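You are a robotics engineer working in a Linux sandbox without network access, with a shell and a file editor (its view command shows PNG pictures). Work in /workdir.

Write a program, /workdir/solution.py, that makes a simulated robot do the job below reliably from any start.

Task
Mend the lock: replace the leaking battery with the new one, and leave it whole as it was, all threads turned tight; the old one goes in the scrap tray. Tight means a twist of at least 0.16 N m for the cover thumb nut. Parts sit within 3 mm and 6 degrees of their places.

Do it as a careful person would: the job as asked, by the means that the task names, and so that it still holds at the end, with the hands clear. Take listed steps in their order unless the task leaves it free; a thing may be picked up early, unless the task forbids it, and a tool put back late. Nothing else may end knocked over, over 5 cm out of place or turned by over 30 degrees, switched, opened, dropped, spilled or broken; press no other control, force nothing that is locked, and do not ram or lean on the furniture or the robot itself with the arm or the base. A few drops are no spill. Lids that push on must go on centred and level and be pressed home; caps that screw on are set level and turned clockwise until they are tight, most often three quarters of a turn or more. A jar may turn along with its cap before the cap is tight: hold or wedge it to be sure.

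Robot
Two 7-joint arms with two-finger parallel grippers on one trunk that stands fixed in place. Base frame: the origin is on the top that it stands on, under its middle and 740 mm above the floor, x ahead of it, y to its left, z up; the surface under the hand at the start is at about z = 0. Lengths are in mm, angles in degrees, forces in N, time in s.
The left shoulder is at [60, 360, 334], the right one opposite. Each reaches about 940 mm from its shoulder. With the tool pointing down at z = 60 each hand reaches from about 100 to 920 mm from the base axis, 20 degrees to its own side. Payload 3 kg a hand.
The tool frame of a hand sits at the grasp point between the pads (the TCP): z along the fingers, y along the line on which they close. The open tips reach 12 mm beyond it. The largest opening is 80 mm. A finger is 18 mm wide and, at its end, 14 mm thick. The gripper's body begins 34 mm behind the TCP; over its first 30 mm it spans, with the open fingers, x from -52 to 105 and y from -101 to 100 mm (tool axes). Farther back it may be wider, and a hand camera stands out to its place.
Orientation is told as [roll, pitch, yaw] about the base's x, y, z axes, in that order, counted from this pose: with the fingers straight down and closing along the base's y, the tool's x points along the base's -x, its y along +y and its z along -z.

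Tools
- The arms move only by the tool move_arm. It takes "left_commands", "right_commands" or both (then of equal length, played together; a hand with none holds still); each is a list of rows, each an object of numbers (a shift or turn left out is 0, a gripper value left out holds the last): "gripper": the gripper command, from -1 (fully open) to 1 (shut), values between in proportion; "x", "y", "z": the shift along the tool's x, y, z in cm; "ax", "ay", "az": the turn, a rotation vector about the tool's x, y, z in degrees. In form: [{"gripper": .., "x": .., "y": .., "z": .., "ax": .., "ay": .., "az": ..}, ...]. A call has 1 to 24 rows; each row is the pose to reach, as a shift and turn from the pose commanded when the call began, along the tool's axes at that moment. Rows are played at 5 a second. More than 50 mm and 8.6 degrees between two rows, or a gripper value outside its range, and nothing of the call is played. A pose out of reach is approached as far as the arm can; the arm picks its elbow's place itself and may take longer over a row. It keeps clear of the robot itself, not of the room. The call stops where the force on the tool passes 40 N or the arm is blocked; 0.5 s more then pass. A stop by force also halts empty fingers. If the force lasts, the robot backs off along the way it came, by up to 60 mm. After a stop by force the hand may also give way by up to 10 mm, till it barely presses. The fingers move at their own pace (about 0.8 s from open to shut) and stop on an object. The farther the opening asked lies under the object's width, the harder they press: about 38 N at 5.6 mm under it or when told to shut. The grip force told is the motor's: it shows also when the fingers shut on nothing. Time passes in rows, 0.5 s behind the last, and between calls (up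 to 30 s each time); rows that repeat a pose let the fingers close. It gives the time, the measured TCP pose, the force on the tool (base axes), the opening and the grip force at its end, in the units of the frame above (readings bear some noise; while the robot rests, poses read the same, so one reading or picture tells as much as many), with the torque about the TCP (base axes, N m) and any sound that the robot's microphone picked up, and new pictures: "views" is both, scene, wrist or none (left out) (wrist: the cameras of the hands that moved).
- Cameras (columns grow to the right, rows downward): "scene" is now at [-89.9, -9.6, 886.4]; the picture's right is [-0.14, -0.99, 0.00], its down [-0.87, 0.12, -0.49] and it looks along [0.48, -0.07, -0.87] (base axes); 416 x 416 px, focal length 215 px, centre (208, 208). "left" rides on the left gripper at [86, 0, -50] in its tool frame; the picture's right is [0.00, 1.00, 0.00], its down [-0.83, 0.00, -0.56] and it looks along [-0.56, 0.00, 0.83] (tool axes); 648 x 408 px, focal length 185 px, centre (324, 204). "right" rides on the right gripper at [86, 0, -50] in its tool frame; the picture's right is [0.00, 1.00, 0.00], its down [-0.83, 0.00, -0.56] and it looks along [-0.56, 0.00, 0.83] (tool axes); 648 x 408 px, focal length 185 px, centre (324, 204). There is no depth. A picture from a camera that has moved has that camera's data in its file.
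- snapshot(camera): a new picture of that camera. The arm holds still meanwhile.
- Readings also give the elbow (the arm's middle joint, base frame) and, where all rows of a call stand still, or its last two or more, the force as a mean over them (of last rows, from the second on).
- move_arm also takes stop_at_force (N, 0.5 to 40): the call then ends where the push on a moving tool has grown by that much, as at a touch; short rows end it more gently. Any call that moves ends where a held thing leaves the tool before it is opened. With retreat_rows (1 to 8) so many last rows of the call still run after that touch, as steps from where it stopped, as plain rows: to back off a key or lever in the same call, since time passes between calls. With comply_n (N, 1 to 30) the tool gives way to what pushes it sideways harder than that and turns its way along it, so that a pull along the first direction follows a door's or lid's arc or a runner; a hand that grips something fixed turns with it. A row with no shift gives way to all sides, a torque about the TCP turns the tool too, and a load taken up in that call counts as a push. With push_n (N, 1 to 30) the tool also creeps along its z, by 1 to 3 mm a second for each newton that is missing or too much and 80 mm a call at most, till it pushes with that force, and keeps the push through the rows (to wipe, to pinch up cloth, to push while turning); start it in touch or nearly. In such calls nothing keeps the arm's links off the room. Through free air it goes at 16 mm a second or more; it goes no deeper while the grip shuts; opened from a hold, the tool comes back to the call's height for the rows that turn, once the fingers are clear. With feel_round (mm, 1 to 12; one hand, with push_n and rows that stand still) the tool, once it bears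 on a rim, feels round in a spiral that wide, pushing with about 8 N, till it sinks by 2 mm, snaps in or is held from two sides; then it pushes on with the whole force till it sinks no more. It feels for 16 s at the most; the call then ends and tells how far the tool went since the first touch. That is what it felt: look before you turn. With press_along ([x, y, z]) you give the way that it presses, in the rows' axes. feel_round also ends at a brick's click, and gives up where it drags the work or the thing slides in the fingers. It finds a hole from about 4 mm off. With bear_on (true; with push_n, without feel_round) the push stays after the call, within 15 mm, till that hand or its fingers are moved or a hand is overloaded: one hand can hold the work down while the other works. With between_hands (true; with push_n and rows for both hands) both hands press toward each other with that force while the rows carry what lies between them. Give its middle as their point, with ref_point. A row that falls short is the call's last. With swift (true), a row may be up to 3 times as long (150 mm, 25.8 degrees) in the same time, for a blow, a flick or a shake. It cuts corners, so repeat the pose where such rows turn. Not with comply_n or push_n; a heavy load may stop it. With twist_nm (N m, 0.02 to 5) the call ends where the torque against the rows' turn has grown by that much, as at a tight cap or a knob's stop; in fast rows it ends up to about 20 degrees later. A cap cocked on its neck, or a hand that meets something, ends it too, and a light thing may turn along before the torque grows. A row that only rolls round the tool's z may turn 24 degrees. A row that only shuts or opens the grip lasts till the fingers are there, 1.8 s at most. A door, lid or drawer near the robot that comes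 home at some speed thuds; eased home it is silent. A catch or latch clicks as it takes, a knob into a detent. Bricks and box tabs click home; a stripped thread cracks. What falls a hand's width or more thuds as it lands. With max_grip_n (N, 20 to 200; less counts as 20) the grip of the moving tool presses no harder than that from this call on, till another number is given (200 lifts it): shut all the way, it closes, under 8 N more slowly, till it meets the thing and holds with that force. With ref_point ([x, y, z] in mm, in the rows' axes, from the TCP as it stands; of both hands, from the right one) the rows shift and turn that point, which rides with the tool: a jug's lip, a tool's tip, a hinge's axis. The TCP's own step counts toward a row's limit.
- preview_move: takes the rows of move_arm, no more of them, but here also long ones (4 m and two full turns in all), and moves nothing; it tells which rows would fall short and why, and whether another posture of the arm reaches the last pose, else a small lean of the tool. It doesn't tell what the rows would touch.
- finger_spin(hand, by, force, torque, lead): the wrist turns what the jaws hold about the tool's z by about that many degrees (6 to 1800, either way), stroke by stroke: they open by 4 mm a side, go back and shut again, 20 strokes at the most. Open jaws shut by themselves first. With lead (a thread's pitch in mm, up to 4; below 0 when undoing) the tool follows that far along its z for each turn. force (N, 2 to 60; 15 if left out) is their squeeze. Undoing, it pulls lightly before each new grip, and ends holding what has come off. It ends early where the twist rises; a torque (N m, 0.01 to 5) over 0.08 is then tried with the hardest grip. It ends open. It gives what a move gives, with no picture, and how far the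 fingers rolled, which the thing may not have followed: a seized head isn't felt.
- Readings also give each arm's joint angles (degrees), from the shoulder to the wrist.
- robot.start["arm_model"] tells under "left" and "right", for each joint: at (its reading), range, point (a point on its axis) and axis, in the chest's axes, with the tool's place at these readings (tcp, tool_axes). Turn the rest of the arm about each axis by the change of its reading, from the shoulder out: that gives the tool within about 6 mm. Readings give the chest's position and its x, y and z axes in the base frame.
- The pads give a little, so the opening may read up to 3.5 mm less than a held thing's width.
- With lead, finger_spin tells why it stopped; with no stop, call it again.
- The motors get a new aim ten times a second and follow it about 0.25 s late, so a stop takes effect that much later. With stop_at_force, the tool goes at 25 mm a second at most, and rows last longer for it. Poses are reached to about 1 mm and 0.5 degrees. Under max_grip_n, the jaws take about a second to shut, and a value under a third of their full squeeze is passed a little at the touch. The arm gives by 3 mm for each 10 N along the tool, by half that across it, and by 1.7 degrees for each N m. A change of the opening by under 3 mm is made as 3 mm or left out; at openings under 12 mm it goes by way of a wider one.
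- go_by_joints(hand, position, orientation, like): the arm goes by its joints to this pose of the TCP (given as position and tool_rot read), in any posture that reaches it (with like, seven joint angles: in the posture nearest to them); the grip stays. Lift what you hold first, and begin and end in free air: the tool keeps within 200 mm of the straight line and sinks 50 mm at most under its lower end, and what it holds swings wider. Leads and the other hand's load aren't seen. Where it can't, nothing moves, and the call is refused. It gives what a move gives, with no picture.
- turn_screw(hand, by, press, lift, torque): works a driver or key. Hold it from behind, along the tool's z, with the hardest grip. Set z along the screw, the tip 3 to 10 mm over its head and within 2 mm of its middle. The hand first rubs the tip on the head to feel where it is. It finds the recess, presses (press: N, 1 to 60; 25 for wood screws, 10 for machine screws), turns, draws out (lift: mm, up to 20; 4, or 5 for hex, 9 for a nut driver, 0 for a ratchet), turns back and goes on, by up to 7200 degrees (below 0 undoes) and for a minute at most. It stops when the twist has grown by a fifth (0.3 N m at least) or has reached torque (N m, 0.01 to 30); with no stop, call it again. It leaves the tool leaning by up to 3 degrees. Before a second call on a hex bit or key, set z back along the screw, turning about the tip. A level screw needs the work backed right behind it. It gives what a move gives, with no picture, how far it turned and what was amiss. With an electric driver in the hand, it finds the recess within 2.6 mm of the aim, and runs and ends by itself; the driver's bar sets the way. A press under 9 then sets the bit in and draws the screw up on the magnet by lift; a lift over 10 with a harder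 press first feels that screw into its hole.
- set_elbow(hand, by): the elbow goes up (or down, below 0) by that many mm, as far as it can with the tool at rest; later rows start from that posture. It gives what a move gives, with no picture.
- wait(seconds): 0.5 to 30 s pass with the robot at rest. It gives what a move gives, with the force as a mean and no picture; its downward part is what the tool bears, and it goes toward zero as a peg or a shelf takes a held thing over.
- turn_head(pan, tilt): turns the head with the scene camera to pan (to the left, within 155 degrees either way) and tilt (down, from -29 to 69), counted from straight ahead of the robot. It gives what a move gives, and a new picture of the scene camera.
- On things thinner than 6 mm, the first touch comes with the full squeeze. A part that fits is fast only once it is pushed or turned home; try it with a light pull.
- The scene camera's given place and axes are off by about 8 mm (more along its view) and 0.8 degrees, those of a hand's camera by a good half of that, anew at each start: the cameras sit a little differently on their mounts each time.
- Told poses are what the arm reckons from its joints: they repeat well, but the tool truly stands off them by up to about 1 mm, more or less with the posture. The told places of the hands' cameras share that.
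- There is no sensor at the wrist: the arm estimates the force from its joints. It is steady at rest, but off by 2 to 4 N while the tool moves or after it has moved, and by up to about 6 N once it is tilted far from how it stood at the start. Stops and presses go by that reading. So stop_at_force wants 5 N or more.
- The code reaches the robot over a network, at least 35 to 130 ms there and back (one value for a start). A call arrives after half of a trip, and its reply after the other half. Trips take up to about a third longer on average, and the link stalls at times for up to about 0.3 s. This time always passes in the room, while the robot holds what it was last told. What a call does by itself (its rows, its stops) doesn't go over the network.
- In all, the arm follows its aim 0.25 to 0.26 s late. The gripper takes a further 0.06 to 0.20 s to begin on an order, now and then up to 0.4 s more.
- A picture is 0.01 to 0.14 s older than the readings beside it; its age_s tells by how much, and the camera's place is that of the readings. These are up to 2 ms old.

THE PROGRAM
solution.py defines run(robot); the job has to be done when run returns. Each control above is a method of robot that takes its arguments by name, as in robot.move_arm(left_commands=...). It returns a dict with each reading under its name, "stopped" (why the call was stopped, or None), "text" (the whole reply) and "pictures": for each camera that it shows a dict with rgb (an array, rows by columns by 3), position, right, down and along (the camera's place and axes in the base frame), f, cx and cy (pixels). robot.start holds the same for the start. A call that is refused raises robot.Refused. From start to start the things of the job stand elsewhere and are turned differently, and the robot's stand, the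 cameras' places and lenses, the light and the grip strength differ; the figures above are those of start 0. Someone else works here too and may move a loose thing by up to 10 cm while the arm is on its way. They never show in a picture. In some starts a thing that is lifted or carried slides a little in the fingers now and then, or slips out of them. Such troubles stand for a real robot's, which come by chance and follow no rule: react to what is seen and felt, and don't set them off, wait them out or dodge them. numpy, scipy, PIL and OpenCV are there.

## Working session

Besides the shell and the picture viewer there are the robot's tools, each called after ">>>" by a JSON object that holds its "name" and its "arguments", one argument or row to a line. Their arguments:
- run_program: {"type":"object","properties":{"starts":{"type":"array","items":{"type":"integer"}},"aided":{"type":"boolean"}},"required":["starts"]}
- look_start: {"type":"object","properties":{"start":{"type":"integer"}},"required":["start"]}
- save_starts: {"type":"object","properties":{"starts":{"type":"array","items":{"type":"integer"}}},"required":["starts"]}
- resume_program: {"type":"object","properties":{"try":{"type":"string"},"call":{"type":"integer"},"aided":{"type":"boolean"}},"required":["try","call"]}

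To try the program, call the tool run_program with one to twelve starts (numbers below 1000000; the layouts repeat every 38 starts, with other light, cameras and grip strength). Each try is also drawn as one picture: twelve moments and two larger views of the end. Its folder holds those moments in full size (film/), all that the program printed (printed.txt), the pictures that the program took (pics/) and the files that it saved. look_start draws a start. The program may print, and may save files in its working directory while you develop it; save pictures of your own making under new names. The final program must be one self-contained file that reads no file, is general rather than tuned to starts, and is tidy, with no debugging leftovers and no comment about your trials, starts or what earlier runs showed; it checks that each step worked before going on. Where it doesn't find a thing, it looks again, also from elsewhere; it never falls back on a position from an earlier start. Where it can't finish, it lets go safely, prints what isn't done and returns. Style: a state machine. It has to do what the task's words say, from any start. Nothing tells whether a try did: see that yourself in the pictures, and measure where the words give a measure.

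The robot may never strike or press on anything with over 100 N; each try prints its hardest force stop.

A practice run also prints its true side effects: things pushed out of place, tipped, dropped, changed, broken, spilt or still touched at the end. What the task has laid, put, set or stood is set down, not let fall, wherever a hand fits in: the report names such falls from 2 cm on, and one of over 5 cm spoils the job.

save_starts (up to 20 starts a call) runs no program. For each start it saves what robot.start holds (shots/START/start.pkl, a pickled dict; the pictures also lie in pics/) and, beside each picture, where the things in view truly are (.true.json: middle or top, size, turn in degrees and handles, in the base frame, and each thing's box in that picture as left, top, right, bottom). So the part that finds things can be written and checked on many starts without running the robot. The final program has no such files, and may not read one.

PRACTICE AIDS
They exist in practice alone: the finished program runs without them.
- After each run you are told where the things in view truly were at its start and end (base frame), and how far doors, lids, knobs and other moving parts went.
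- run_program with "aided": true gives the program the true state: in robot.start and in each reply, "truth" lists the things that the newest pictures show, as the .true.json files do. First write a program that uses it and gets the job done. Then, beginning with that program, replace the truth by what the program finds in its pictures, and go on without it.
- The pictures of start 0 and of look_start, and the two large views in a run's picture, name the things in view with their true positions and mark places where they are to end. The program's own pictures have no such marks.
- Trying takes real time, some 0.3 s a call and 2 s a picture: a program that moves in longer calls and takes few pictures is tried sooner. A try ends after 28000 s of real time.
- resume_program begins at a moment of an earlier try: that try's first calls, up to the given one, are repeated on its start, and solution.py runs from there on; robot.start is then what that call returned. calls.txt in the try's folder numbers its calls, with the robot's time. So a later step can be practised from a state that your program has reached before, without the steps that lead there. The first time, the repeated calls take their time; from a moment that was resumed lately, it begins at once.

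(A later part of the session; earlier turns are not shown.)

```bash
cd /workdir; cat src/b_things.py
```

```text
# ---------------------------------------------------------------- the things of the job
# The lock's x runs from its battery end to its thumb turn end, its y along the lever, its z up from
# the table. A part has the same axes and its origin in its foot.

# Hue, its spread, and the ramps (from 0 to 1) of saturation and of value, the lit table being white.
COLOURS = {
    "wood": (28, 14, (0.2, 0.45), (0.03, 0.08)),
    "yellow": (47, 7, (0.15, 0.45), (0.08, 0.16)),
    "orange": (27, 8, (0.35, 0.65), (0.15, 0.35)),
    "red": (2, 10, (0.2, 0.45), (0.05, 0.12)),
    "blue": (215, 15, (0.25, 0.55), (0.1, 0.25)),
    "grey": (190, 105, (-1, 0), (0.8, 0.62)),
    "black": (0, 180, (-1, 0), (0.3, 0.14)),
}


@dataclass(eq=False)
class Thing:
    name: str
    shape: Shape
    looks: list                 # (shape, colour): the outlines to go by; None is any edge
    period: float = 180.0       # the turn after which it looks the same
    pose: np.ndarray = None


@dataclass(eq=False)
class Part(Thing):
    seat: np.ndarray = None     # its frame in the lock
    grip: np.ndarray = None     # the tool's frame in the part
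    width: float = 0.0          # between the fingers
    opening: float = 0.0        # of the fingers while they pass it
    lead_in: float = 0.0        # how far over its seat it meets its pins, spindle or brackets
    fastening: str = "loose"    # loose, snap or thread
    place: str = "lock"         # lock, table, tray, hand or astray


def part(name, prisms, colour, seat, grip, width, opening, lead_in, **more):
    shape = Shape(*prisms)
    more.setdefault("looks", [(shape, colour)])
    return Part(name, shape, seat=flat(seat[0], 0, seat[1]), grip=tool_frame([0, 0, grip[0], 0, 0, grip[1]]),
                width=width, opening=opening, lead_in=lead_in, **more)


BLOCK = Shape(box(299.5, 109.5, 0, 36))
WORKS = Shape(box(264, 50, 36, 41), box(110, 36, 41, 48, -48), box(56, 36, 41, 50, 70),
              box(24, 24, 41, 60, 26), box(8, 8, 60, 96, 26), box(6, 6, 50, 86, 70),
              *(box(9, 9, 41, 86, x) for x in (-116, 116)), *(box(5, 5, 41, 68, -22.5, y) for y in (-20, 20)))
COVER = [box(270, 58.4, 0, 36)]
WINDOW = Shape(box(70, 36, 36, 36, -55))
LEVER = [box(18, 124.5, 32, 42, 0, 52), cylinder(11.3, 0, 32), box(18, 8, 4, 32, 0, 110)]
BATTERY = [box(104.5, 29.6, 0, 17)]
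NUT = [cylinder(12.4, 0, 14)]
TRAY = Shape(box(150, 100, 0, 30))
TRAY_FLOOR = 4.0
PAGE = Shape(box(420, 315, 0, 0))
PAGE_REST = frame((0, -8, 132), turn(roll=56))
LEAFLET = Shape(*(box(430, 200 - 20 * k, 0, min(30 * k + 30, 270), 0, 10 * k) for k in range(9)))
PILLARS = Shape(cylinder(45, 0, 500), *(cylinder(75, 0, 400, 60, y) for y in (-360, 360)))


def lock_parts():
    """The lock's parts in the order in which they come off."""
    return [
        part("lever", LEVER, "black", (26, 74), (26, -90), 22.7, 36, 22, period=360, fastening="snap"),
        part("thumb turn", [box(12.6, 31.6, 0, 22)], "red", (70, 74), (15, -90), 12.5, 28, 12, fastening="snap"),
        part("far nut", NUT, "yellow", (116, 73), (14, 0), 23.3, 32, 13, period=1, fastening="thread"),
        part("near nut", NUT, "yellow", (-116, 73), (14, 0), 23.3, 32, 13, period=1, fastening="thread"),
        part("cover", COVER, None, (0, 37), (31, 0), 57.9, 74, 32, period=360,
             looks=[(WINDOW, "black"), (Shape(*COVER), None)]),
        part("clamp", [box(18, 49.6, 0, 10)], "orange", (-22.5, 58), (13.3, 0), 49.3, 64, 11),
        part("old battery", BATTERY, "grey", (-48, 41), (16, 0), 29.5, 44, 8),
    ]


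def new_battery():
    return part("new battery", BATTERY, "blue", (-48, 41), (16, 0), 29.5, 44, 8, place="astray")


def fingers(opening):
    """The open fingers in the tool's frame."""
    return [box(length, width, foot, top, 0, side * (opening + width) / 2) for side in (-1, 1)
            for length, width, foot, top in ((19, 14, -8, 12), (20, 26, -20, -8), (24, 44, -34, -20))]
```

```bash
cd /workdir; cat src/c_vision.py; cat vlib.py
```

```text
# ---------------------------------------------------------------- seeing

class View:
    """One picture, balanced so that the lit table is white. Blinds are (shape, frame) that hide things."""

    def __init__(self, picture, mount=np.eye(4), hand=()):
        axes = np.array([picture[name] for name in ("right", "down", "along")], float).T
        self.camera = frame(picture["position"], Rotation.from_matrix(axes).as_matrix()) @ mount
        self.focal, self.centre = picture["f"], np.array([picture["cx"], picture["cy"]]) - 0.5
        self.hand, self.blinds = list(hand), []
        rgb = cv2.GaussianBlur(np.asarray(picture["rgb"], np.float32), (0, 0), 0.6) + 0.5
        self.size = np.array(rgb.shape[1::-1])
        pixels = rgb[:rgb.shape[0] * 2 // 3:3, ::3].reshape(-1, 3)
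        paleness = pixels.min(1) / pixels.max(1)
        pale = pixels[paleness >= min(0.7, np.percentile(paleness, 80))]
        light = pale.sum(1)
        low, high = np.percentile(light, [60, 90])
        self.rgb = rgb / np.median(pale[(light >= low) & (light <= high)], 0).astype(np.float32)
        self.hue, self.saturation, self.value = cv2.split(cv2.cvtColor(self.rgb + 0.02, cv2.COLOR_RGB2HSV))
        self.masks = {}

    def mask(self, colour):
        """How well each pixel fits a named colour, from 0 to 1; "print" is fine detail of any colour."""
        if colour == "print" and colour not in self.masks:
            smooth = cv2.GaussianBlur(self.value, (0, 0), 2)
            self.masks[colour] = ramp(cv2.GaussianBlur(np.abs(self.value / smooth - 1), (0, 0), 2.5), 0.02, 0.08)
        if colour not in self.masks:
            hue, spread, saturation, value = COLOURS[colour]
            shade = ramp(self.saturation, *saturation) * ramp(self.value, *value)
            self.masks[colour] = shade * ramp(np.abs(wrap(self.hue - hue)), spread + 5, spread)
        return self.masks[colour]

    def project(self, points, camera=None):
        local = apply(inverse(self.camera if camera is None else camera), points)
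        return local[..., :2] / np.maximum(local[..., 2:], 1.0) * self.focal + self.centre

    def sample(self, image, points):
        pixels = np.clip(np.rint(self.project(points)), 0, self.size - 1).astype(int)
        return image[pixels[..., 1], pixels[..., 0]]

    def shows(self, points):
        pixels = self.project(points)
        seen = ((pixels > 3) & (pixels < self.size - 4)).all(1) & (apply(inverse(self.camera), points)[:, 2] > 15)
        for shape, pose in self.hand + self.blinds:
            seen[seen] = ~shape.hides(pose, self.camera[:3, 3], points[seen])
        return seen

    def outline(self, shape, pose):
        """The visible outline: its points on the shape, their pixels and the outward normals there."""
        eye = self.camera[:3, 3]
        sight = apply(inverse(pose), eye) - shape.points
        rim = ((sight * shape.faces).sum(1) > 0) != ((sight * shape.others).sum(1) > 0)
        beyond = apply(pose, shape.points[rim] + 0.6 * shape.outward[rim])
        rim[rim] = self.shows(apply(pose, shape.points[rim])) & ~shape.hides(pose, eye, beyond)
        local = shape.points[rim]
        pixels = self.project(apply(pose, local))
        along = self.project(apply(pose, local + 0.1 * shape.tangents[rim])) - pixels
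        inward = self.project(apply(pose, local - 0.1 * shape.outward[rim])) - pixels
        normals = along[:, ::-1] * [1, -1] / (np.linalg.norm(along, axis=1)[:, None] + 1e-9)
        return local, pixels, normals * -np.sign((normals * inward).sum(1))[:, None]

    def offsets(self, pixels, normals, colour, reach):
        """How far along each normal the colour ends or, with no colour, any edge lies; NaN if nowhere."""
        if not len(pixels):
            return np.zeros(0)
        steps = np.arange(-reach - 2, reach + 2.01, 0.5)
        image = self.mask(colour) if colour else self.rgb
        profile = 0
        for side in (-1, 0, 1):
            centres = pixels + side * normals[:, ::-1] * [1, -1]
            spots = (centres[:, None] + normals[:, None] * steps[:, None]).astype(np.float32)
            profile = profile + cv2.remap(image, spots, None, cv2.INTER_LINEAR, borderMode=cv2.BORDER_REPLICATE) / 3
        change = profile[:, 2:-4] - profile[:, 4:-2]
        if colour:
            strength = (profile[:, :-6] - profile[:, 6:] + change) / 2
        else:
            grey = change.mean(2, keepdims=True)
            strength = 4.5 * np.linalg.norm(2 * (change - grey) + grey, axis=2)
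        steps = steps[3:-3]
        best = np.argmax((strength * np.exp(-0.5 * (steps / reach) ** 2))[:, 1:-1], 1) + 1
        before, peak, after = (strength[np.arange(len(best)), best + k] for k in (-1, 0, 1))
        between = 0.25 * (before - after) / np.minimum(before - 2 * peak + after, -1e-6)
        return np.where(peak > 0.2, steps[best] + np.clip(between, -0.5, 0.5), np.nan)


def fit(views, rounds, pose, doubt, axes=None, mount_doubt=(0,) * 6):
    """Fits a frame, and with mount_doubt the camera's mount, to outlines; returns it and the mount's change.

    A round is (reach in pixels, looks). The doubts tell how far it may be off along and about
    three axes; 0 holds that one.
    """
    axes = frame(pose[:3, 3]) if axes is None else axes
    spread = np.r_[doubt, mount_doubt].astype(float)
    cameras, free = [view.camera for view in views], spread > 0

    def unpack(values):
        change = np.zeros(12)
        change[free] = values * spread[free]
        return axes @ twist(change[:6]) @ inverse(axes) @ pose, twist(change[6:])

    def misfit(values, found, scale):
        placed, mount = unpack(values)
        gaps = np.concatenate([((view.project(apply(placed, local), camera @ mount) - pixels) * normals).sum(1) - off
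                               for view, camera, local, pixels, normals, off in found])
        return np.r_[np.sign(gaps) * scale * np.sqrt(np.log1p((gaps / scale) ** 2)), values]

    values = np.zeros(free.sum())
    for reach, looks in rounds:
        found = []
        for (view, camera), (shape, colour) in itertools.product(zip(views, cameras), looks):
            local, pixels, normals = view.outline(shape, unpack(values)[0])
            off = view.offsets(pixels, normals, colour, reach)
            found.append((view, camera, *(array[np.isfinite(off)] for array in (local, pixels, normals, off))))
        values = least_squares(misfit, values, args=(found, reach / 4), method="lm", xtol=1e-3, max_nfev=200).x
        for view, camera in zip(views, cameras):
            view.camera = camera @ unpack(values)[1]
    return unpack(values)


def agreement(views, looks, pose):
    """The share of the visible outlines that lies on edges of the pictures."""
    hits = []
    for view, (shape, _) in itertools.product(views, looks):
        _, pixels, normals = view.outline(shape, pose)
        hits += list(np.abs(view.offsets(pixels, normals, None, 3)) < 1.1)
    return sum(hits) / max(len(hits), 12)


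def rounds_for(looks, reaches=(8, 4, 2)):
    """Rounds that close in by colour and end on the edges."""
    coloured, plain = [look for look in looks if look[1]], [(shape, None) for shape, _ in looks]
    return [(reach, coloured) for reach in reaches] + [(2, plain), (1.5, plain)]


def refine(views, looks, pose, doubt, axes=None):
    """Fits a frame by colour and by edges alone; returns the better one's agreement and frame."""
    plain = [(shape, None) for shape, _ in looks]
    poses = [fit(views, rounds, pose, doubt, axes)[0]
             for rounds in (rounds_for(looks), [(reach, plain) for reach in (4, 2, 1.5)])]
    return max(((agreement(views, looks, pose), pose) for pose in poses), key=lambda pair: pair[0])


def probes(shape, rest):
    """For each prism resting so: points on its top, and rings around its top and its foot."""
    rising = int(np.argmax(np.abs(rest[2, :3])))
    order = np.argsort([axis for axis in range(3) if axis != rising] + [rising])
    square = lattice(np.linspace(-1, 1, 5), np.linspace(-1, 1, 5), [np.sign(rest[2, rising])])
    ring = square[np.abs(square[:, :2]).max(1) == 1][:, order]
    upright = np.arange(3) == rising
    corners = shape.corners[0]
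    middle, half = (corners.max(0) + corners.min(0)) / 2, np.ptp(corners, axis=0) / 2
    wide = np.where(upright, half, 1.08 * half + 5)
    return [apply(rest, middle + points) for points in
            (square[:, order] * np.where(upright, half, 0.8 * half), ring * wide, ring * np.where(upright, -wide, wide))]


def search(view, looks, rest, period, area, count=3):
    """Tries a thing at all places of the area (x, y range) and at all turns; returns (score, frame) of the best."""
    looks = [(probes(shape, rest), view.mask(colour)) for shape, colour in looks if colour]
    top = looks[0][0][0]
    anchor, sides = top.mean(0), np.ptp(top[:, :2], axis=0)
    step = float(np.clip(sides.min() / 5, 4, 14))
    spots = lattice(*(np.arange(*span, step) for span in area), [anchor[2]])
    spots = spots[view.sample(cv2.dilate(looks[0][1], np.ones((13, 13))), spots) > 0.5]
    spots = spots[view.shows(spots)]
    yaws = np.arange(0, period, np.clip(900 / sides.max(), 6, 20))
    scores = np.zeros((len(spots), len(yaws)))
    for (column, yaw), (groups, mask) in itertools.product(enumerate(yaws), looks):
        inside, high, low = (view.sample(mask, spots[:, None] + (points - anchor) @ turn(yaw=yaw).T)
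                             for points in groups)
        scores[:, column] += (inside.mean(1) - np.minimum(high, low).mean(1)) / len(looks)
    best = []
    while len(best) < count and scores.size and scores.max() > 0.15:
        row, column = np.unravel_index(np.argmax(scores), scores.shape)
        best.append((scores[row, column], flat(*spots[row], yaws[column]) @ frame(-anchor) @ rest))
        near = np.linalg.norm(spots - spots[row], axis=1) < sides.max() / 2
        scores[np.ix_(near, np.abs(wrap(yaws - yaws[column], period)) < 50)] = 0
    return best
import pickle,glob,time
for f in ('a_geometry','b_things','c_vision'): exec(open(f'/workdir/src/{f}.py').read())
def hand(op): return Shape(box(70,210,-100,-33),*fingers(op))
def load(path,mount=np.eye(4),side='left'):
    p,r,t=pickle.load(open(path,'rb'))
    T=tool_frame(np.r_[r[side+'_position'],r[side+'_tool_rot']])
    v=View(p,mount,[(hand(r[side+'_opening']),T)]); v.tool=T; v.truth=t or r.get('truth'); v.reply=r
    return v
def tp(v,name,k=0):
    t=[t for t in v.truth if name in t['name']]
    return flat(t[k]['centre'][0],t[k]['centre'][1],t[k]['foot_top_z'][0],t[k]['yaw']) if len(t)>k else None
def draw(v,items,sc=2,crop=None,g=0.7):
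    im=cv2.resize(np.clip(v.rgb*0.85,0,1)**g*255,None,fx=sc,fy=sc,interpolation=cv2.INTER_CUBIC); im=np.clip(im,0,255).astype(np.uint8)[:,:,::-1].copy()
    allp=[]
    for sh,po in items:
        l,p,n=v.outline(sh,po); allp.append(p)
        for q in p: cv2.circle(im,tuple(np.round(((q+.5)*sc-.5)*16).astype(int)),8,(0,255,0),-1,cv2.LINE_AA,4)
    if crop:
        p=np.vstack(allp); c=((p.min(0)+p.max(0))/2*sc).astype(int) if len(p) else (v.size*sc//2); im=cv2.getRectSubPix(im,crop,(float(c[0]),float(c[1])))
    return im
def sheet(ims,cols,out='v/a.png'):
    while len(ims)%cols: ims.append(ims[0]*0)
    cv2.imwrite(out,np.vstack([np.hstack(ims[i:i+cols]) for i in range(0,len(ims),cols)]))
def rect(v,F,xr,yr,s=0.25,grid=10,g=0.6):
    X,Y=np.meshgrid(np.arange(*xr,s),np.arange(yr[1],yr[0],-s))
    px=v.project(apply(F,np.stack([X,Y,0*X],-1))).astype('f')
    im=np.clip(np.clip(cv2.remap(v.rgb,px,None,cv2.INTER_CUBIC)*.85,0,1)**g*255,0,255).astype(np.uint8)[:,:,::-1].copy()
    for gx in range(int(np.ceil(xr[0]/grid))*grid,int(xr[1]),grid):
        for gy in range(int(np.ceil(yr[0]/grid))*grid,int(yr[1]),grid):
            cv2.circle(im,(int((gx-xr[0])/s),int((yr[1]-gy)/s)),1 if gx%50 or gy%50 else 2,(0,255,0) if gx and gy else (255,0,255),-1)
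    return im
_B=Shape(box(299.5,109.5,0,36)); _C=Shape(box(270,58,37,73)); _L=Shape(box(24,128,74,116,26,52)); _N=Shape(cylinder(12.3,73,87,-116),cylinder(12.3,73,87,116)); _W=Shape(box(70,36,73,73,-55))
def calib(d):
    import os
    f=f'{d}/mount.pkl'
    if os.path.exists(f): return pickle.load(open(f,'rb'))
    V=[load(f'{d}/k{i}.pkl') for i in range(4)]; L=tp(V[3],'door lock')
    for v in V: v.blinds+=[(_C,L),(_L,L)]
    r=fit(V,[(r,[(_B,'wood'),(_N,'yellow')]) for r in (20,12,6,3)]+[(r,[(x,None) for x in (_B,_N,_W)]) for r in (2,1.5)],L,[20,20,0,0,0,5],mount_doubt=[8,8,8,1,1,1])
    pickle.dump(r,open(f,'wb')); return r

PARTS={p.name:p for p in lock_parts()+[new_battery()]}
TN={'lever':'door lever','thumb turn':'thumb turn','cover':'lock cover','clamp':'battery clamp','old battery':'leaking battery','new battery':'new battery','near nut':'cover thumb nut','far nut':'cover thumb nut'}
def truepose(t):
    F=flat(*t['centre'][:2],t['foot_top_z'][0],t['yaw'])
    return F@flat(0,-51.7) if 'lever' in t['name'] else F
```

```bash
cd /workdir; sed -n 45,134p src/a_motion.py; cat src/x_dev.py; cat src/x_layouts.py; cat src/e13.py; cat mk.sh; cat src/e11.py
```

```text
def tool_pose(matrix):
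    angles = Rotation.from_matrix(matrix[:3, :3] @ DOWN).as_euler("xyz", degrees=True)
    return np.r_[matrix[:3, 3], angles]


def raised(pose, z):
    return np.r_[pose[:2], z, pose[3:]]


def eased(length, top_speed, gain):
    for count in itertools.count(1):
        ramp = gain * (np.arange(count) + 0.6)
        steps = np.minimum(top_speed, np.minimum(ramp, ramp[::-1]))
        if steps.sum() >= length:
            return np.cumsum(steps) / steps.sum()


class Arm:
    WRIST = (-195.0, 105.0)

    def __init__(self, robot, side, reply):
        self.robot, self.side = robot, side
        self.sign = 1.0 if side == "left" else -1.0
        self.shoulder = np.array([60.0, 360.0 * self.sign])
        self.read(reply)
        self.aim = self.pose.copy()

    def read(self, reply):
        self.reply = reply
        self.joints = np.array(reply[self.side + "_joint angles"], float)
        self.opening = reply[self.side + "_opening"]
        self.squeeze = reply[self.side + "_grasp_force"]
        self.force = np.array(reply.get(self.side + "_mean force", reply[self.side + "_contact_force"]), float)
        self.pose = np.r_[reply[self.side + "_position"], reply[self.side + "_tool_rot"]]
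        self.pose = self.wound(self.pose, self.joints[6])

    def wrist(self, pose):
        x, y = pose[:2] - self.shoulder
        return self.sign * (pose[5] - np.degrees(np.arctan2(y, x)))

    def wound(self, pose, wrist=-45.0):
        pose = np.array(pose, float)
        pose[5] += self.sign * 360.0 * np.round((wrist - self.wrist(pose)) / 360.0)
        return pose

    def rows(self, poses):
        here, rows = inverse(tool_frame(self.aim)), []
        for pose in poses:
            step = here @ tool_frame(pose)
            spin = Rotation.from_matrix(step[:3, :3]).as_rotvec(degrees=True)
            angle, expected = np.linalg.norm(spin), self.aim[5] - pose[5]
            if abs(expected) > 150 and spin[2] * expected < 0:
                spin *= (angle - 360.0) / angle
            rows.append(dict(zip(("x", "y", "z", "ax", "ay", "az"), map(float, np.r_[step[:3, 3] / 10, spin]))))
        return rows

    def play(self, poses, openings=None, **options):
        rows = self.rows(poses)
        for row, opening in zip(rows, openings or []):
            if opening is not None:
                row["gripper"] = float(np.clip(1 - opening / 40, -1, 1))
        start = self.aim
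        self.read(self.robot.move_arm(**{self.side + "_commands": rows}, **options))
        text = self.reply["text"]
        self.short = "out of reach" in text
        self.aim = np.array(poses[-1], float)
        if "on the row's line" in text and np.linalg.norm(self.aim[:3] - start[:3]) > 0.5:
            way = self.aim - start
            self.aim = start + way * np.dot(self.pose[:3] - start[:3], way[:3]) / np.dot(way[:3], way[:3])
        elif self.short or self.reply["stopped"] or "push_n" in options:
            self.aim = self.pose.copy()
        return not (self.short or self.reply["stopped"])

    def move(self, goal, speed=42.0, opening=None, **options):
        start, way = self.aim, np.asarray(goal, float) - self.aim
        length = max(np.linalg.norm(way[:3]), speed / 8.0 * np.linalg.norm(way[3:]) * 1.02, 0.01)
        legs = int(np.ceil(len(eased(length, speed, 14.0)) / 21))
        for leg in range(legs):
            poses = [start + way * (leg + part) / legs for part in eased(length / legs, speed, 14.0)]
            if not self.play(poses, [opening], **options):
                return False
        return True

    def grip(self, opening, **options):
        return self.play([self.aim], [opening], **options)

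    def preview(self, poses):
        reply = self.robot.preview_move(**{self.side + "_commands": self.rows(poses)})
        return reply["text"]
import pickle
def note(r):
    import re
    return ' | '.join(l for l in r['text'].split('\n') if not l.startswith(('left_','right_','chest','head','t:','stops so far')) and 'joints allow' not in l)[:230]
def show(a,tag):
    print(tag,a.side[0],'t',a.reply['t'],np.round(a.pose,1).tolist(),'err',np.round(a.pose-a.aim,1)[:3].tolist(),'F',np.round(a.force,1).tolist(),'op',a.opening,a.squeeze,'J',np.round(a.joints).astype(int).tolist(),note(a.reply))
def snap(a,name,cam=None):
    cam=cam or a.side
    r=a.robot.snapshot(camera=cam)
    p=r['pictures'][cam]
    pickle.dump((p,{k:v for k,v in a.reply.items() if k not in('pictures','arm_model')},r.get('truth')),open(name+'.pkl','wb'))
    return r
def tr(r,name):
    t=[t for t in r['truth'] if name in t['name']]
    return t[0] if t else None
LAY=[((356.0, -110.0, -103.0), (264.0, -368.0, -15.0), (338.0, 192.0, -77.0)), ((353.0, -73.0, -90.0), (296.0, -363.0, -56.0), (298.0, 197.0, -62.0)), ((266.0, -70.0, -134.0), (263.0, -371.0, 29.0), (268.0, 229.0, -74.0)), ((271.0, -90.0, -140.0), (322.0, -431.0, 97.0), (340.0, 191.0, -67.0)), ((296.0, -113.0, -92.0), (267.0, -433.0, 4.0), (307.0, 170.0, -98.0)), ((248.0, -140.0, -98.0), (293.0, -424.0, 111.0), (319.0, 145.0, -59.0)), ((289.0, -100.0, -39.0), (314.0, -455.0, 155.0), (310.0, 178.0, -117.0)), ((172.0, -108.0, -101.0), (259.0, -384.0, 164.0), (329.0, 209.0, -101.0)), ((206.0, -90.0, -118.0), (316.0, -383.0, 167.0), (306.0, 178.0, -68.0)), ((342.0, -101.0, -67.0), (258.0, -439.0, -98.0), (263.0, 176.0, -68.0)), ((257.0, -106.0, -126.0), (234.0, -412.0, 6.0), (320.0, 186.0, -58.0)), ((241.0, -53.0, -132.0), (275.0, -409.0, 173.0),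 (260.0, 208.0, -85.0)), ((210.0, -120.0, -118.0), (229.0, -364.0, 67.0), (243.0, 160.0, -120.0)), ((178.0, -126.0, -92.0), (303.0, -433.0, -87.0), (278.0, 193.0, -118.0)), ((285.0, 8.0, -107.0), (296.0, -342.0, -134.0), (255.0, 303.0, -100.0)), ((211.0, -94.0, -89.0), (241.0, -368.0, 86.0), (322.0, 203.0, -90.0)), ((140.0, -92.0, -99.0), (242.0, -405.0, 39.0), (334.0, 83.0, -103.0)), ((206.0, -102.0, -57.0), (315.0, -344.0, -67.0), (297.0, 187.0, -96.0)), ((378.0, -133.0, -82.0), (242.0, -459.0, 151.0), (273.0, 151.0, -58.0)), ((205.0, -121.0, -100.0), (276.0, -413.0, 47.0), (306.0, 173.0, -78.0)), ((388.0, -124.0, -103.0), (273.0, -380.0, -74.0), (265.0, 146.0, -71.0)), ((266.0, -117.0, -112.0), (312.0, -358.0, -180.0), (229.0, 170.0, -62.0)), ((258.0, -2.0, -112.0), (230.0, -317.0, 71.0), (256.0, 293.0, -68.0)), ((255.0, -131.0, -97.0), (325.0, -346.0, -145.0), (273.0, 134.0, -109.0)), ((139.0, -57.0, -99.0), (251.0, -297.0, -5.0), (345.0, 111.0, 145.0)), ((198.0, -105.0, -114.0), (298.0, -386.0, 90.0), (348.0, 188.0, -73.0)), ((179.0, -120.0, -99.0), (312.0, -425.0, 160.0), (347.0, 164.0, -127.0)), ((270.0, -102.0, -57.0), (302.0, -347.0, 44.0), (345.0, 207.0, -69.0)), ((242.0, -94.0, -94.0), (261.0, -431.0, 164.0), (237.0, 177.0, -109.0)), ((294.0, -61.0, -112.0), (287.0, -290.0, 87.0), (264.0, 210.0, -78.0)), ((262.0, -101.0, -92.0), (249.0, -414.0, -162.0), (348.0, 186.0, -58.0)), ((228.0, -105.0, -51.0), (251.0, -456.0, -31.0), (345.0, 171.0, -119.0)), ((232.0, -104.0, -54.0), (315.0, -356.0, 171.0), (249.0, 151.0, -98.0)), ((282.0, -101.0, -129.0), (304.0, -443.0, -174.0), (267.0, 154.0, -105.0)), ((290.0, -121.0, -125.0), (276.0, -367.0, 1.0), (315.0, 160.0, -68.0)), ((273.0, -104.0, -92.0), (339.0, -428.0, 79.0), (328.0, 164.0, -106.0)), ((231.0, -171.0, -73.0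), (246.0, -502.0, -32.0), (282.0, 108.0, -81.0)), ((311.0, -65.0, -125.0), (298.0, -304.0, 88.0), (305.0, 225.0, -81.0))]
def run(robot):
    A=Arm(robot,'left',robot.start); B=Arm(robot,'right',robot.start)
    out=open('log.txt','w')
    def P(*a): print(*a,file=out,flush=True)
    def joints(a,pos,like):
        a.read(robot.go_by_joints(hand=a.side,position=[pos[0],pos[1]*a.sign,pos[2]],orientation=[0,0,0],like=like)); a.aim=a.pose.copy(); show(a,'joints')
    import re
    def bad(a,poses):
        t=a.preview(poses)
        m=re.search(r'fall short: row ([0-9, ]*)',t)
        return ([int(x) for x in m.group(1).replace(',',' ').split()],t) if m else ([],t)
    park=((500,420,420),[50,-28,-48,124,-20,78,8]); ready=((480,300,300),[5,-10,0,138,0,53,0])
    joints(B,*park); snap(B,'scene0','scene')
    A.move([420,60,260,0,0,-90]); show(A,'ready')
    for s in (7,12,13,16,19,25,26,24,8,5,10):
        x,y,yaw=LAY[s][0]; n=apply(flat(x,y,0,yaw),[116,0,87]); az=np.degrees(np.arctan2(n[1]+360,n[0]-60))
        base=A.wound(np.r_[n,0,0,az+180]); res=[]
        for sg in (1,-1):
            b,t=bad(A,[raised(base,160),base]+[base+[0,0,0,0,0,sg*10*i] for i in range(1,16)]); res.append((b[0]-3)*10 if b else 150)
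            if b and b[0]<3: P(t[:200])
        tu=A.wound(np.r_[apply(flat(x,y,0,yaw),[70,0,89]),0,0,yaw-90]); b,t=bad(A,[raised(tu,170),tu])
        P('nut',s,np.round(n),'J7',round(A.wrist(base)),res,'turn',b)
    def batt(a,s,pitches):
        x,y,yaw=LAY[s][1]; ok=[]
        for pitch in pitches:
            for flip in (0,180):
                g=a.wound(np.r_[x,y,24,0,pitch,yaw+flip]); up=g.copy(); up[:3]-=tool_frame(g)[:3,2]*90
                b,t=bad(a,[raised(up,200),up,g])
                if not b: ok.append((pitch,flip))
            if ok: break
        P('batt',a.side,s,LAY[s][1],'r',round(np.hypot(x-60,y-a.shoulder[1])),ok or t[:170])
    for s in range(38): batt(A,s,(0,15,30))
    joints(A,*ready); joints(A,*park); joints(B,*ready); snap(B,'scene1','scene')
    for s in range(38): batt(B,s,(0,15,30))
    for s in (14,22,2,11,12,28,29,32,1,17):
        x,y,yaw=LAY[s][2]; res=[]
        for flip in (0,180):
            g=B.wound(np.r_[x,y,22,0,0,yaw+flip]); b,t=bad(B,[B.wound(np.r_[350,-50,220,0,0,yaw+flip]),raised(g,150),g]); res.append(t[:120] if b else 'ok')
        P('tray',s,LAY[s][2],res)
#!/bin/bash
cat lib0.py $1 > solution.py
def run(robot):
    r=robot.wait(seconds=0.5)
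    A=Arm(robot,'left',r); B=Arm(robot,'right',r)
    L=flat(355.6,-110,0,-103)
    def at(l,w,z,a=-90,pitch=0,F=L): return A.wound(np.r_[apply(F,[l,w,z]),0,pitch,heading(F)+90+a])
    def sh(tag): print(tag,A.reply['t'],np.round(apply(inverse(L),A.pose[:3]),1).tolist(),'e',np.round(A.pose-A.aim,1)[:3].tolist(),'F',np.round(A.force,1).tolist(),'M',A.reply['left_moment'],A.opening,note(A.reply).replace('the force on the tool changed by as much as was asked; the commanded pose now lies on the row\'s line, as far along as the tool got','')[:400])
    def go(p,tag='',**kw):
        ok=A.move(p,**kw)
        if ok and np.linalg.norm((A.pose-A.aim)[:3])>1.5:
            sh('resync'); A.aim=A.pose.copy(); ok=A.move(p,**kw)
        if not ok or 'heard' in A.reply['text']: sh('!'+tag)
        return ok
    def t(r,*ns):
        for n in ns:
            x=tr(r,n)
            if x: print('   ',n,np.round(apply(inverse(L),x['centre']),1).tolist(),x['yaw'],x['tilt'],x['foot_top_z'])
    def feel(n=10,w=3):
        A.play([A.aim]*3,push_n=n,feel_round=w); print(A.reply['t'],np.round(apply(inverse(L),A.pose[:3]),1).tolist(),A.force,[l for l in A.reply['text'].split('\n') if not l.startswith(('left_','right_','chest','head','t:','stops so')) and 'joints allow' not in l])
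    go(raised(A.aim,150)); go(at(-22.5,0,150),opening=66)
    go(at(-22.5,0,67)); A.grip(0)
    for k,(dl,dw) in enumerate(((1.5,0),(0,-1.5),(-2,2))):
        go(raised(A.aim,90)); go(at(-22.5+dl,dw,84)); A.move(at(-22.5+dl,dw,64),speed=3,stop_at_force=7); sh('clamp in %s %s'%(dl,dw))
        if A.pose[2]>70: feel()
        A.read(robot.wait(seconds=0.5)); sh('wait'); t(snap(A,'cl%d'%k),'clamp','door lock')
    go(raised(A.aim,130))
    P=np.r_[470,120,0,0,0,-103.]
    go(raised(P,130)); go(raised(P,20)); A.move(raised(P,8),speed=4,stop_at_force=7); zc=A.aim[2]
    A.grip(66); go(raised(P,130))
    go(at(-48,0,130),opening=46); go(at(-48,0,58)); A.grip(0)
    for k,(dl,dw) in enumerate(((2,0),(0,2),(-2,-2))):
        go(raised(A.aim,90)); go(at(-48+dl,dw,74)); A.move(at(-48+dl,dw,55),speed=3,stop_at_force=7); sh('batt in %s %s'%(dl,dw))
        if A.pose[2]>60: feel()
        t(snap(A,'b%d'%k),'leak','door lock')
    A.grip(46); go(raised(A.aim,130)); t(snap(A,'b5'),'leak','door lock')
    go(raised(P,130),opening=66); go(raised(P,zc)); A.grip(0); go(raised(P,130)); go(at(-22.5,0,130)); go(at(-22.5,0,84))
    A.move(at(-22.5,0,64),speed=3,stop_at_force=7); sh('clamp in')
    if A.pose[2]>70: feel()
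    A.grip(66); go(raised(A.aim,130)); t(snap(A,'cl6'),'clamp')
    C=np.r_[190.5,-31.5,0,0,0,-103.]
    go(raised(C,130),opening=74); snap(A,'co0'); go(raised(C,31)); A.grip(0); snap(A,'co1'); go(raised(C,145)); go(at(0,0,145)); t(snap(A,'co2'),'cover')
    for k,(dl,dw) in enumerate(((0,0),(0,2),(2,0),(-1,-1))):
        if k: go(raised(A.aim,135))
        go(at(dl,dw,135)); go(at(dl,dw,100)); A.move(at(dl,dw,64),speed=5,stop_at_force=8); sh('cover in %s %s'%(dl,dw))
        for i in range(2):
            if A.pose[2]>71: feel()
        t(snap(A,'cv%d'%k),'cover','door lock')
    A.grip(74); go(raised(A.aim,150)); r=snap(A,'co3'); t(r,'cover','door lock')
    for k,(n,l) in enumerate((((472,213),-116),((469,261),116))):
        N=np.r_[n,0,0,0,-103.]
        go(raised(N,150),opening=36); go(raised(N,80)); snap(A,'n%d0'%k); go(raised(N,14)); A.grip(0); snap(A,'n%d1'%k); go(raised(N,150))
        go(at(l,0,150)); go(at(l,k*1.5,105)); snap(A,'n%d2'%k); A.move(at(l,k*1.5,85),speed=3,stop_at_force=6); sh('nut on'); t(snap(A,'n%d3'%k),'nut')
        if A.pose[2]>98.5: feel(8)
        if k==0:
            for i in range(4):
                A.read(robot.finger_spin(hand='left',by=1000,lead=1,torque=0.22)); sh('spin'); A.aim=A.pose.copy()
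                if 'twist' in note(A.reply) or 'tight' in note(A.reply): break
        else:
            for i in range(14):
                s=A.aim.copy(); s[5]=at(l,0,0)[5]
                A.play([s+[0,0,-0.07*j,0,0,-24*j] for j in range(1,6)],twist_nm=0.1); sh('stroke'); st=A.reply['stopped']
                if st: break
                e=A.aim.copy()
                A.play([e,e]+[e+[0,0,0,0,0,24*j] for j in range(1,11)],[34]); A.grip(0); s=A.aim.copy()
                A.play([s+[0,0,-0.07*j,0,0,-24*j] for j in range(1,6)],twist_nm=0.1); sh('stroke')
                if A.reply['stopped']: break
            s=A.aim.copy(); A.play([s+[0,0,0,0,0,-3*j] for j in range(1,21)],twist_nm=0.2); sh('tight')
            A.grip(34)
        go(raised(A.aim,150),opening=36); r=snap(A,'n%d4'%k); print([x for x in r['truth'] if 'nut' in x['name']]); t(r,'door lock')
        go(at(l,0,150))
```

```bash
cd /workdir; cat t.py; cat src/e12.py src/e10.py; cat grid.py topng.py pr.sh; ls runs; ls runs/016_start0; ls shots/0 shots/0/pics; cat shots/0/pics/000_scene.true.json
```

```text
exec(open('vlib.py').read())
import json
AREA=((60,720),(-640,500))
P=PARTS
LOOKS=[(BLOCK,'wood'),(WINDOW.placed(0,37),'black')]+[(P[n].shape.placed(P[n].seat[0,3],P[n].seat[2,3]),P[n].looks[0][1]) for n in ('far nut','near nut','thumb turn','lever')]
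ims=[]
for s in (2,6,7,9,13,14,16,17,20,24,26,36):
    p,r,T=pickle.load(open(f'runs/012_start{s}/scene0.pkl','rb')); v=View(p); v.truth=T
    t=time.time(); line=[]; items=[]
    for name,looks,rest,per in (('door lock',LOOKS,np.eye(4),360),('leaflet',[(PAGE,'print')],PAGE_REST,360),('scrap tray',[(TRAY,'red')],np.eye(4),180),('new battery',P['new battery'].looks,flat(z=8),180)):
        b=search(v,looks,rest,per,AREA); tt=tp(v,name)
        if not b: line.append(name[-4:]+' none'); continue
        F=b[0][1]@inverse(rest); items.append((looks[0][0],b[0][1]))
        if name=='door lock': v.blinds=[(Shape(box(310,130,0,75),box(30,130,70,116,26,52)),F)]
        if name=='leaflet': v.blinds+=[(LEAFLET,F)]
        line.append('%s %s %s'%(name[-4:],[round(x[0],2) for x in b[:2]],(np.round((F-tt)[:2,3]).astype(int).tolist(),round(wrap(heading(F)-heading(tt),per))) if tt is not None else '?'))
    print(s,' | '.join(line).replace('np.float64',''),'%.1f'%(time.time()-t))
    v.blinds=[]; ims.append(draw(v,items,1.6)[100:450,100:600])
sheet(ims,3)
def run(robot):
    A=Arm(robot,'left',robot.start); B=Arm(robot,'right',robot.start)
    T0={t['name']:t for t in robot.start['truth']}
    def lockof(t): return flat(t['centre'][0],t['centre'][1],0,t['yaw'])
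    L=lockof(T0['door lock'])
    def at(l,w,z,a=-90,pitch=0,F=L): return A.wound(np.r_[apply(F,[l,w,z]),0,pitch,heading(F)+90+a])
    out=open('log.txt','w')
    def nut():
        r=robot.snapshot(camera='left'); n=[t for t in r['truth'] if 'nut' in t['name']]
        n.sort(key=lambda t:np.linalg.norm(np.array(t['centre'])-A.pose[:3])); return n[0]['yaw'],n[0]['centre'],(tr(r,'door lock') or {}).get('yaw')
    A.move(raised(at(-116,0,0),220)); A.move(at(-116,0,110),opening=36); s=A.aim.copy()
    def steps(angles,tag):
        m=[]
        for a in angles:
            A.play([s+[0,0,0,0,0,a]]); m.append('%d:%.2f'%(a,A.reply['left_moment'][2])+('' if abs(A.pose[5]-s[5]-a)<1 else '(%.0f)'%(A.pose[5]-s[5]))+('' if A.opening>30 else '/%.1f'%A.opening)+note(A.reply)[:60])
        print(tag,' '.join(m),nut(),file=out,flush=True)
    steps([3,6,9,12,15,12,9,6,3,0,24,48,24,0],'free')
    A.move(at(-116,0,87)); A.grip(0); s=A.aim.copy(); print('grip',A.squeeze,A.opening,A.reply['left_moment'],nut(),file=out)
    steps(range(2,22,2),'undo'); steps([40,60],'undo'); steps(range(56,18,-4),'do'); steps(range(18,-2,-2),'do')
    for k in range(6): steps(range(-2-20*k,-22-20*k,-2),'over')
    A.grip(36); A.move(at(-116,0,150))
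def run(robot):
    r=robot.wait(seconds=0.5)
    A=Arm(robot,'left',r); B=Arm(robot,'right',r)
    L=flat(355.6,-110,0,-103)
    def at(l,w,z,a=-90,pitch=0,F=L): return A.wound(np.r_[apply(F,[l,w,z]),0,pitch,heading(F)+90+a])
    def go(p,tag='',**kw):
        ok=A.move(p,**kw)
        if not ok or 'heard' in A.reply['text']: show(A,'!'+tag)
        return ok
    def t(r,n):
        x=tr(r,n)
        if x: print('   ',n,np.round(apply(inverse(L),x['centre']),1).tolist(),x['centre'],x['yaw'],x['tilt'],x['foot_top_z'])
    go(raised(A.aim,150)); go(at(-22.5,0,150),opening=66); snap(A,'cl0')
    go(at(-22.5,0,67)); A.grip(0); show(A,'clamp grip'); snap(A,'cl1')
    for z in (69,71,74,80):
        go(at(-22.5,0,z),speed=4); show(A,'up')
    go(at(-22.5,0,130)); t(snap(A,'cl2'),'clamp')
    P=np.r_[470,120,0,0,0,-103.]
    go(raised(P,130)); go(raised(P,20)); A.move(raised(P,8),speed=4,stop_at_force=7); show(A,'clamp down'); zc=A.aim[2]
    A.grip(66); go(raised(P,90)); t(snap(A,'cl3'),'clamp'); go(raised(P,130))
    go(at(-48,0,130),opening=46); snap(A,'ob0'); go(at(-48,0,58)); A.grip(0); show(A,'batt grip'); snap(A,'ob1')
    for z in (60,63,70):
        go(at(-48,0,z),speed=4); show(A,'up')
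    go(at(-48,0,130)); t(snap(A,'ob2'),'leak')
    for dl,dw in ((0,0),(1.5,0),(0,1.5),(0,-2.5)):
        go(at(-48+dl,dw,90)); go(at(-48+dl,dw,74)); A.move(at(-48+dl,dw,55),speed=4,stop_at_force=7); show(A,'batt in %s %s'%(dl,dw)); go(raised(A.aim,90))
    go(at(-48,0,130))
    Q=np.r_[470,20,0,0,0,-103.]
    go(raised(Q,130)); go(raised(Q,25)); A.move(raised(Q,12),speed=4,stop_at_force=7); show(A,'batt down'); zb=A.aim[2]
    A.grip(46); go(raised(Q,90)); t(snap(A,'ob3'),'leak'); go(raised(Q,130))
    go(at(-30,0,130),opening=80); snap(A,'e0'); go(at(-30,0,130,0,20)); snap(A,'e1'); go(at(-30,0,150,-180,0)); snap(A,'e2'); go(at(-30,0,130,-180,20)); snap(A,'e3')
    go(raised(Q,130),opening=46); go(raised(Q,zb)); A.grip(0); go(raised(Q,130)); go(at(-48,0,130)); go(at(-48,0,76)); snap(A,'ob4')
    A.move(at(-48,0,55),speed=4,stop_at_force=7); show(A,'batt in'); A.grip(46); go(at(-48,0,130)); t(snap(A,'ob5'),'leak')
    go(raised(P,130),opening=66); go(raised(P,zc)); A.grip(0); show(A,'clamp grip'); snap(A,'cl4'); go(raised(P,130)); go(at(-22.5,0,130)); go(at(-22.5,0,84)); snap(A,'cl5')
    for dl,dw in ((2,0),(1,0),(0,1),(0,0)):
        go(at(-22.5+dl,dw,84)); A.move(at(-22.5+dl,dw,64),speed=3,stop_at_force=7); show(A,'clamp in %s %s'%(dl,dw))
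        if dl or dw: go(raised(A.aim,84))
    A.play([A.aim]*8,push_n=15); show(A,'push15'); A.play([A.aim]*8,push_n=28); show(A,'push28')
    A.grip(66); go(at(-22.5,0,130)); t(snap(A,'cl6'),'clamp')
    C=np.r_[190,-30,0,0,0,-103.]
    go(raised(C,130),opening=74); snap(A,'co0'); go(raised(C,31)); A.grip(0); show(A,'cover grip'); snap(A,'co1'); go(raised(C,145)); go(at(0,0,145)); snap(A,'co2')
    for dl,dw in ((3,0),(0,2),(1.5,0),(0,0)):
        go(at(dl,dw,135)); A.move(at(dl,dw,64),speed=5,stop_at_force=8); show(A,'cover in %s %s'%(dl,dw))
        if dl or dw: go(raised(A.aim,135))
    A.grip(74); go(at(0,0,150)); r=snap(A,'co3'); t(r,'cover'); t(r,'door lock')
    N=np.r_[472,213,0,0,0,-103.]
    go(raised(N,150),opening=36); r=snap(A,'n0'); print([x for x in r['truth'] if 'nut' in x['name']])
import sys,cv2,numpy as np
# grid.py out cols scale gamma files...
out=sys.argv[1]; cols=int(sys.argv[2]); sc=float(sys.argv[3]); g=float(sys.argv[4])
ims=[]
for f in sys.argv[5:]:
    crop=None
    if ':' in f: f,c=f.split(':'); crop=list(map(int,c.split(',')))
    im=cv2.imread(f)
    if crop: im=im[crop[1]:crop[3],crop[0]:crop[2]]
    im=cv2.resize(im,None,fx=sc,fy=sc,interpolation=cv2.INTER_CUBIC if sc>=1 else cv2.INTER_AREA)
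    im=np.clip((im/255.)**g*255,0,255).astype(np.uint8)
    cv2.putText(im,'/'.join(f.split('/')[-2:])[:-4],(3,14),0,0.45,(0,255,255),1)
    ims.append(im)
H=max(i.shape[0] for i in ims); W=max(i.shape[1] for i in ims)
ims=[cv2.copyMakeBorder(i,0,H-i.shape[0],0,W-i.shape[1],0) for i in ims]
while len(ims)%cols: ims.append(ims[0]*0)
cv2.imwrite(out,np.vstack([np.hstack(ims[r:r+cols]) for r in range(0,len(ims),cols)]))
import sys,pickle,cv2
d=sys.argv[1]
for n in sys.argv[2:]:
    p=pickle.load(open(f'{d}/{n}.pkl','rb'))[0]; cv2.imwrite(f'v/{n}.png',p['rgb'][:,:,::-1])
#!/bin/bash
d=${1:-$(ls -d runs/*|tail -1)}
sed "s/[a-z]* joints allow a turn about the tool.s z of: \[[^]]*\]//; s/| stops so far: [0-9]*, the hardest at [0-9]* N//" $d/printed.txt | cut -c1-${2:-260}
002_start1
004_start0
005_start0
006_start0
007_start0
008_start0
009_start0
010_start0
011_start0
011_start3
011_start4
011_start6
012_start13
012_start14
012_start16
012_start17
012_start2
012_start20
012_start24
012_start26
012_start36
012_start6
012_start7
012_start9
013_start0
014_start0
015_start0
015_start4
015_start6
016_start0
calls.txt
film
film.png
log.txt
pics
printed.txt
scene0.pkl
scene1.pkl
solution.py
shots/0:
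pics
start.pkl

shots/0/pics:
000_left.json
000_left.png
000_left.true.json
000_right.json
000_right.png
000_right.true.json
000_scene.json
000_scene.png
000_scene.true.json
{"time_s": 0.0, "things": [{"name": "door lock", "centre": [356.0, -110.0, 48.0], "size": [300.0, 110.0, 96.0], "yaw": -103.0, "tilt": 0, "foot_top_z": [0.0, 96.0], "box": [180, 201, 248, 230]}, {"name": "new battery", "centre": [264.0, -368.0, 17.0], "size": [105.0, 30.0, 17.0], "yaw": -15.0, "tilt": 0, "foot_top_z": [8.0, 25.0], "box": [271, 215, 279, 238]}, {"name": "lock cover", "centre": [356.0, -110.0, 55.0], "size": [270.0, 58.0, 36.0], "yaw": -103.0, "tilt": 0, "foot_top_z": [37.0, 73.0], "box": [184, 202, 246, 221]}, {"name": "door lever", "centre": [401.0, -147.0, 95.0], "size": [23.0, 126.0, 42.0], "yaw": -103.0, "tilt": 0, "foot_top_z": [74.0, 116.0], "box": [218, 183, 225, 212]}, {"name": "lock scrap", "top": [338.0, 192.0, 4.0], "size": [144.0, 94.0], "yaw": -77.0}, {"name": "leaflet", "centre": [605.0, -238.0, 133.0], "size": [420.0, 193.0, 265.0], "yaw": -97.0, "tilt": 0, "foot_top_z": [0.0, 265.0], "box": [187, 123, 282, 187]}, {"name": "parts board", "centre": [265.0, -415.0, 4.0], "size": [150.0, 90.0, 8.0], "yaw": -110.0, "tilt": 0, "foot_top_z": [0.0, 8.0], "box": [266, 214, 301, 235]}, {"name": "scrap tray", "centre": [338.0, 192.0, 15.0], "size": [150.0, 100.0, 30.0], "yaw": -77.0, "tilt": 0, "foot_top_z": [0.0, 30.0], "box": [129, 212, 168, 244]}]}
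```

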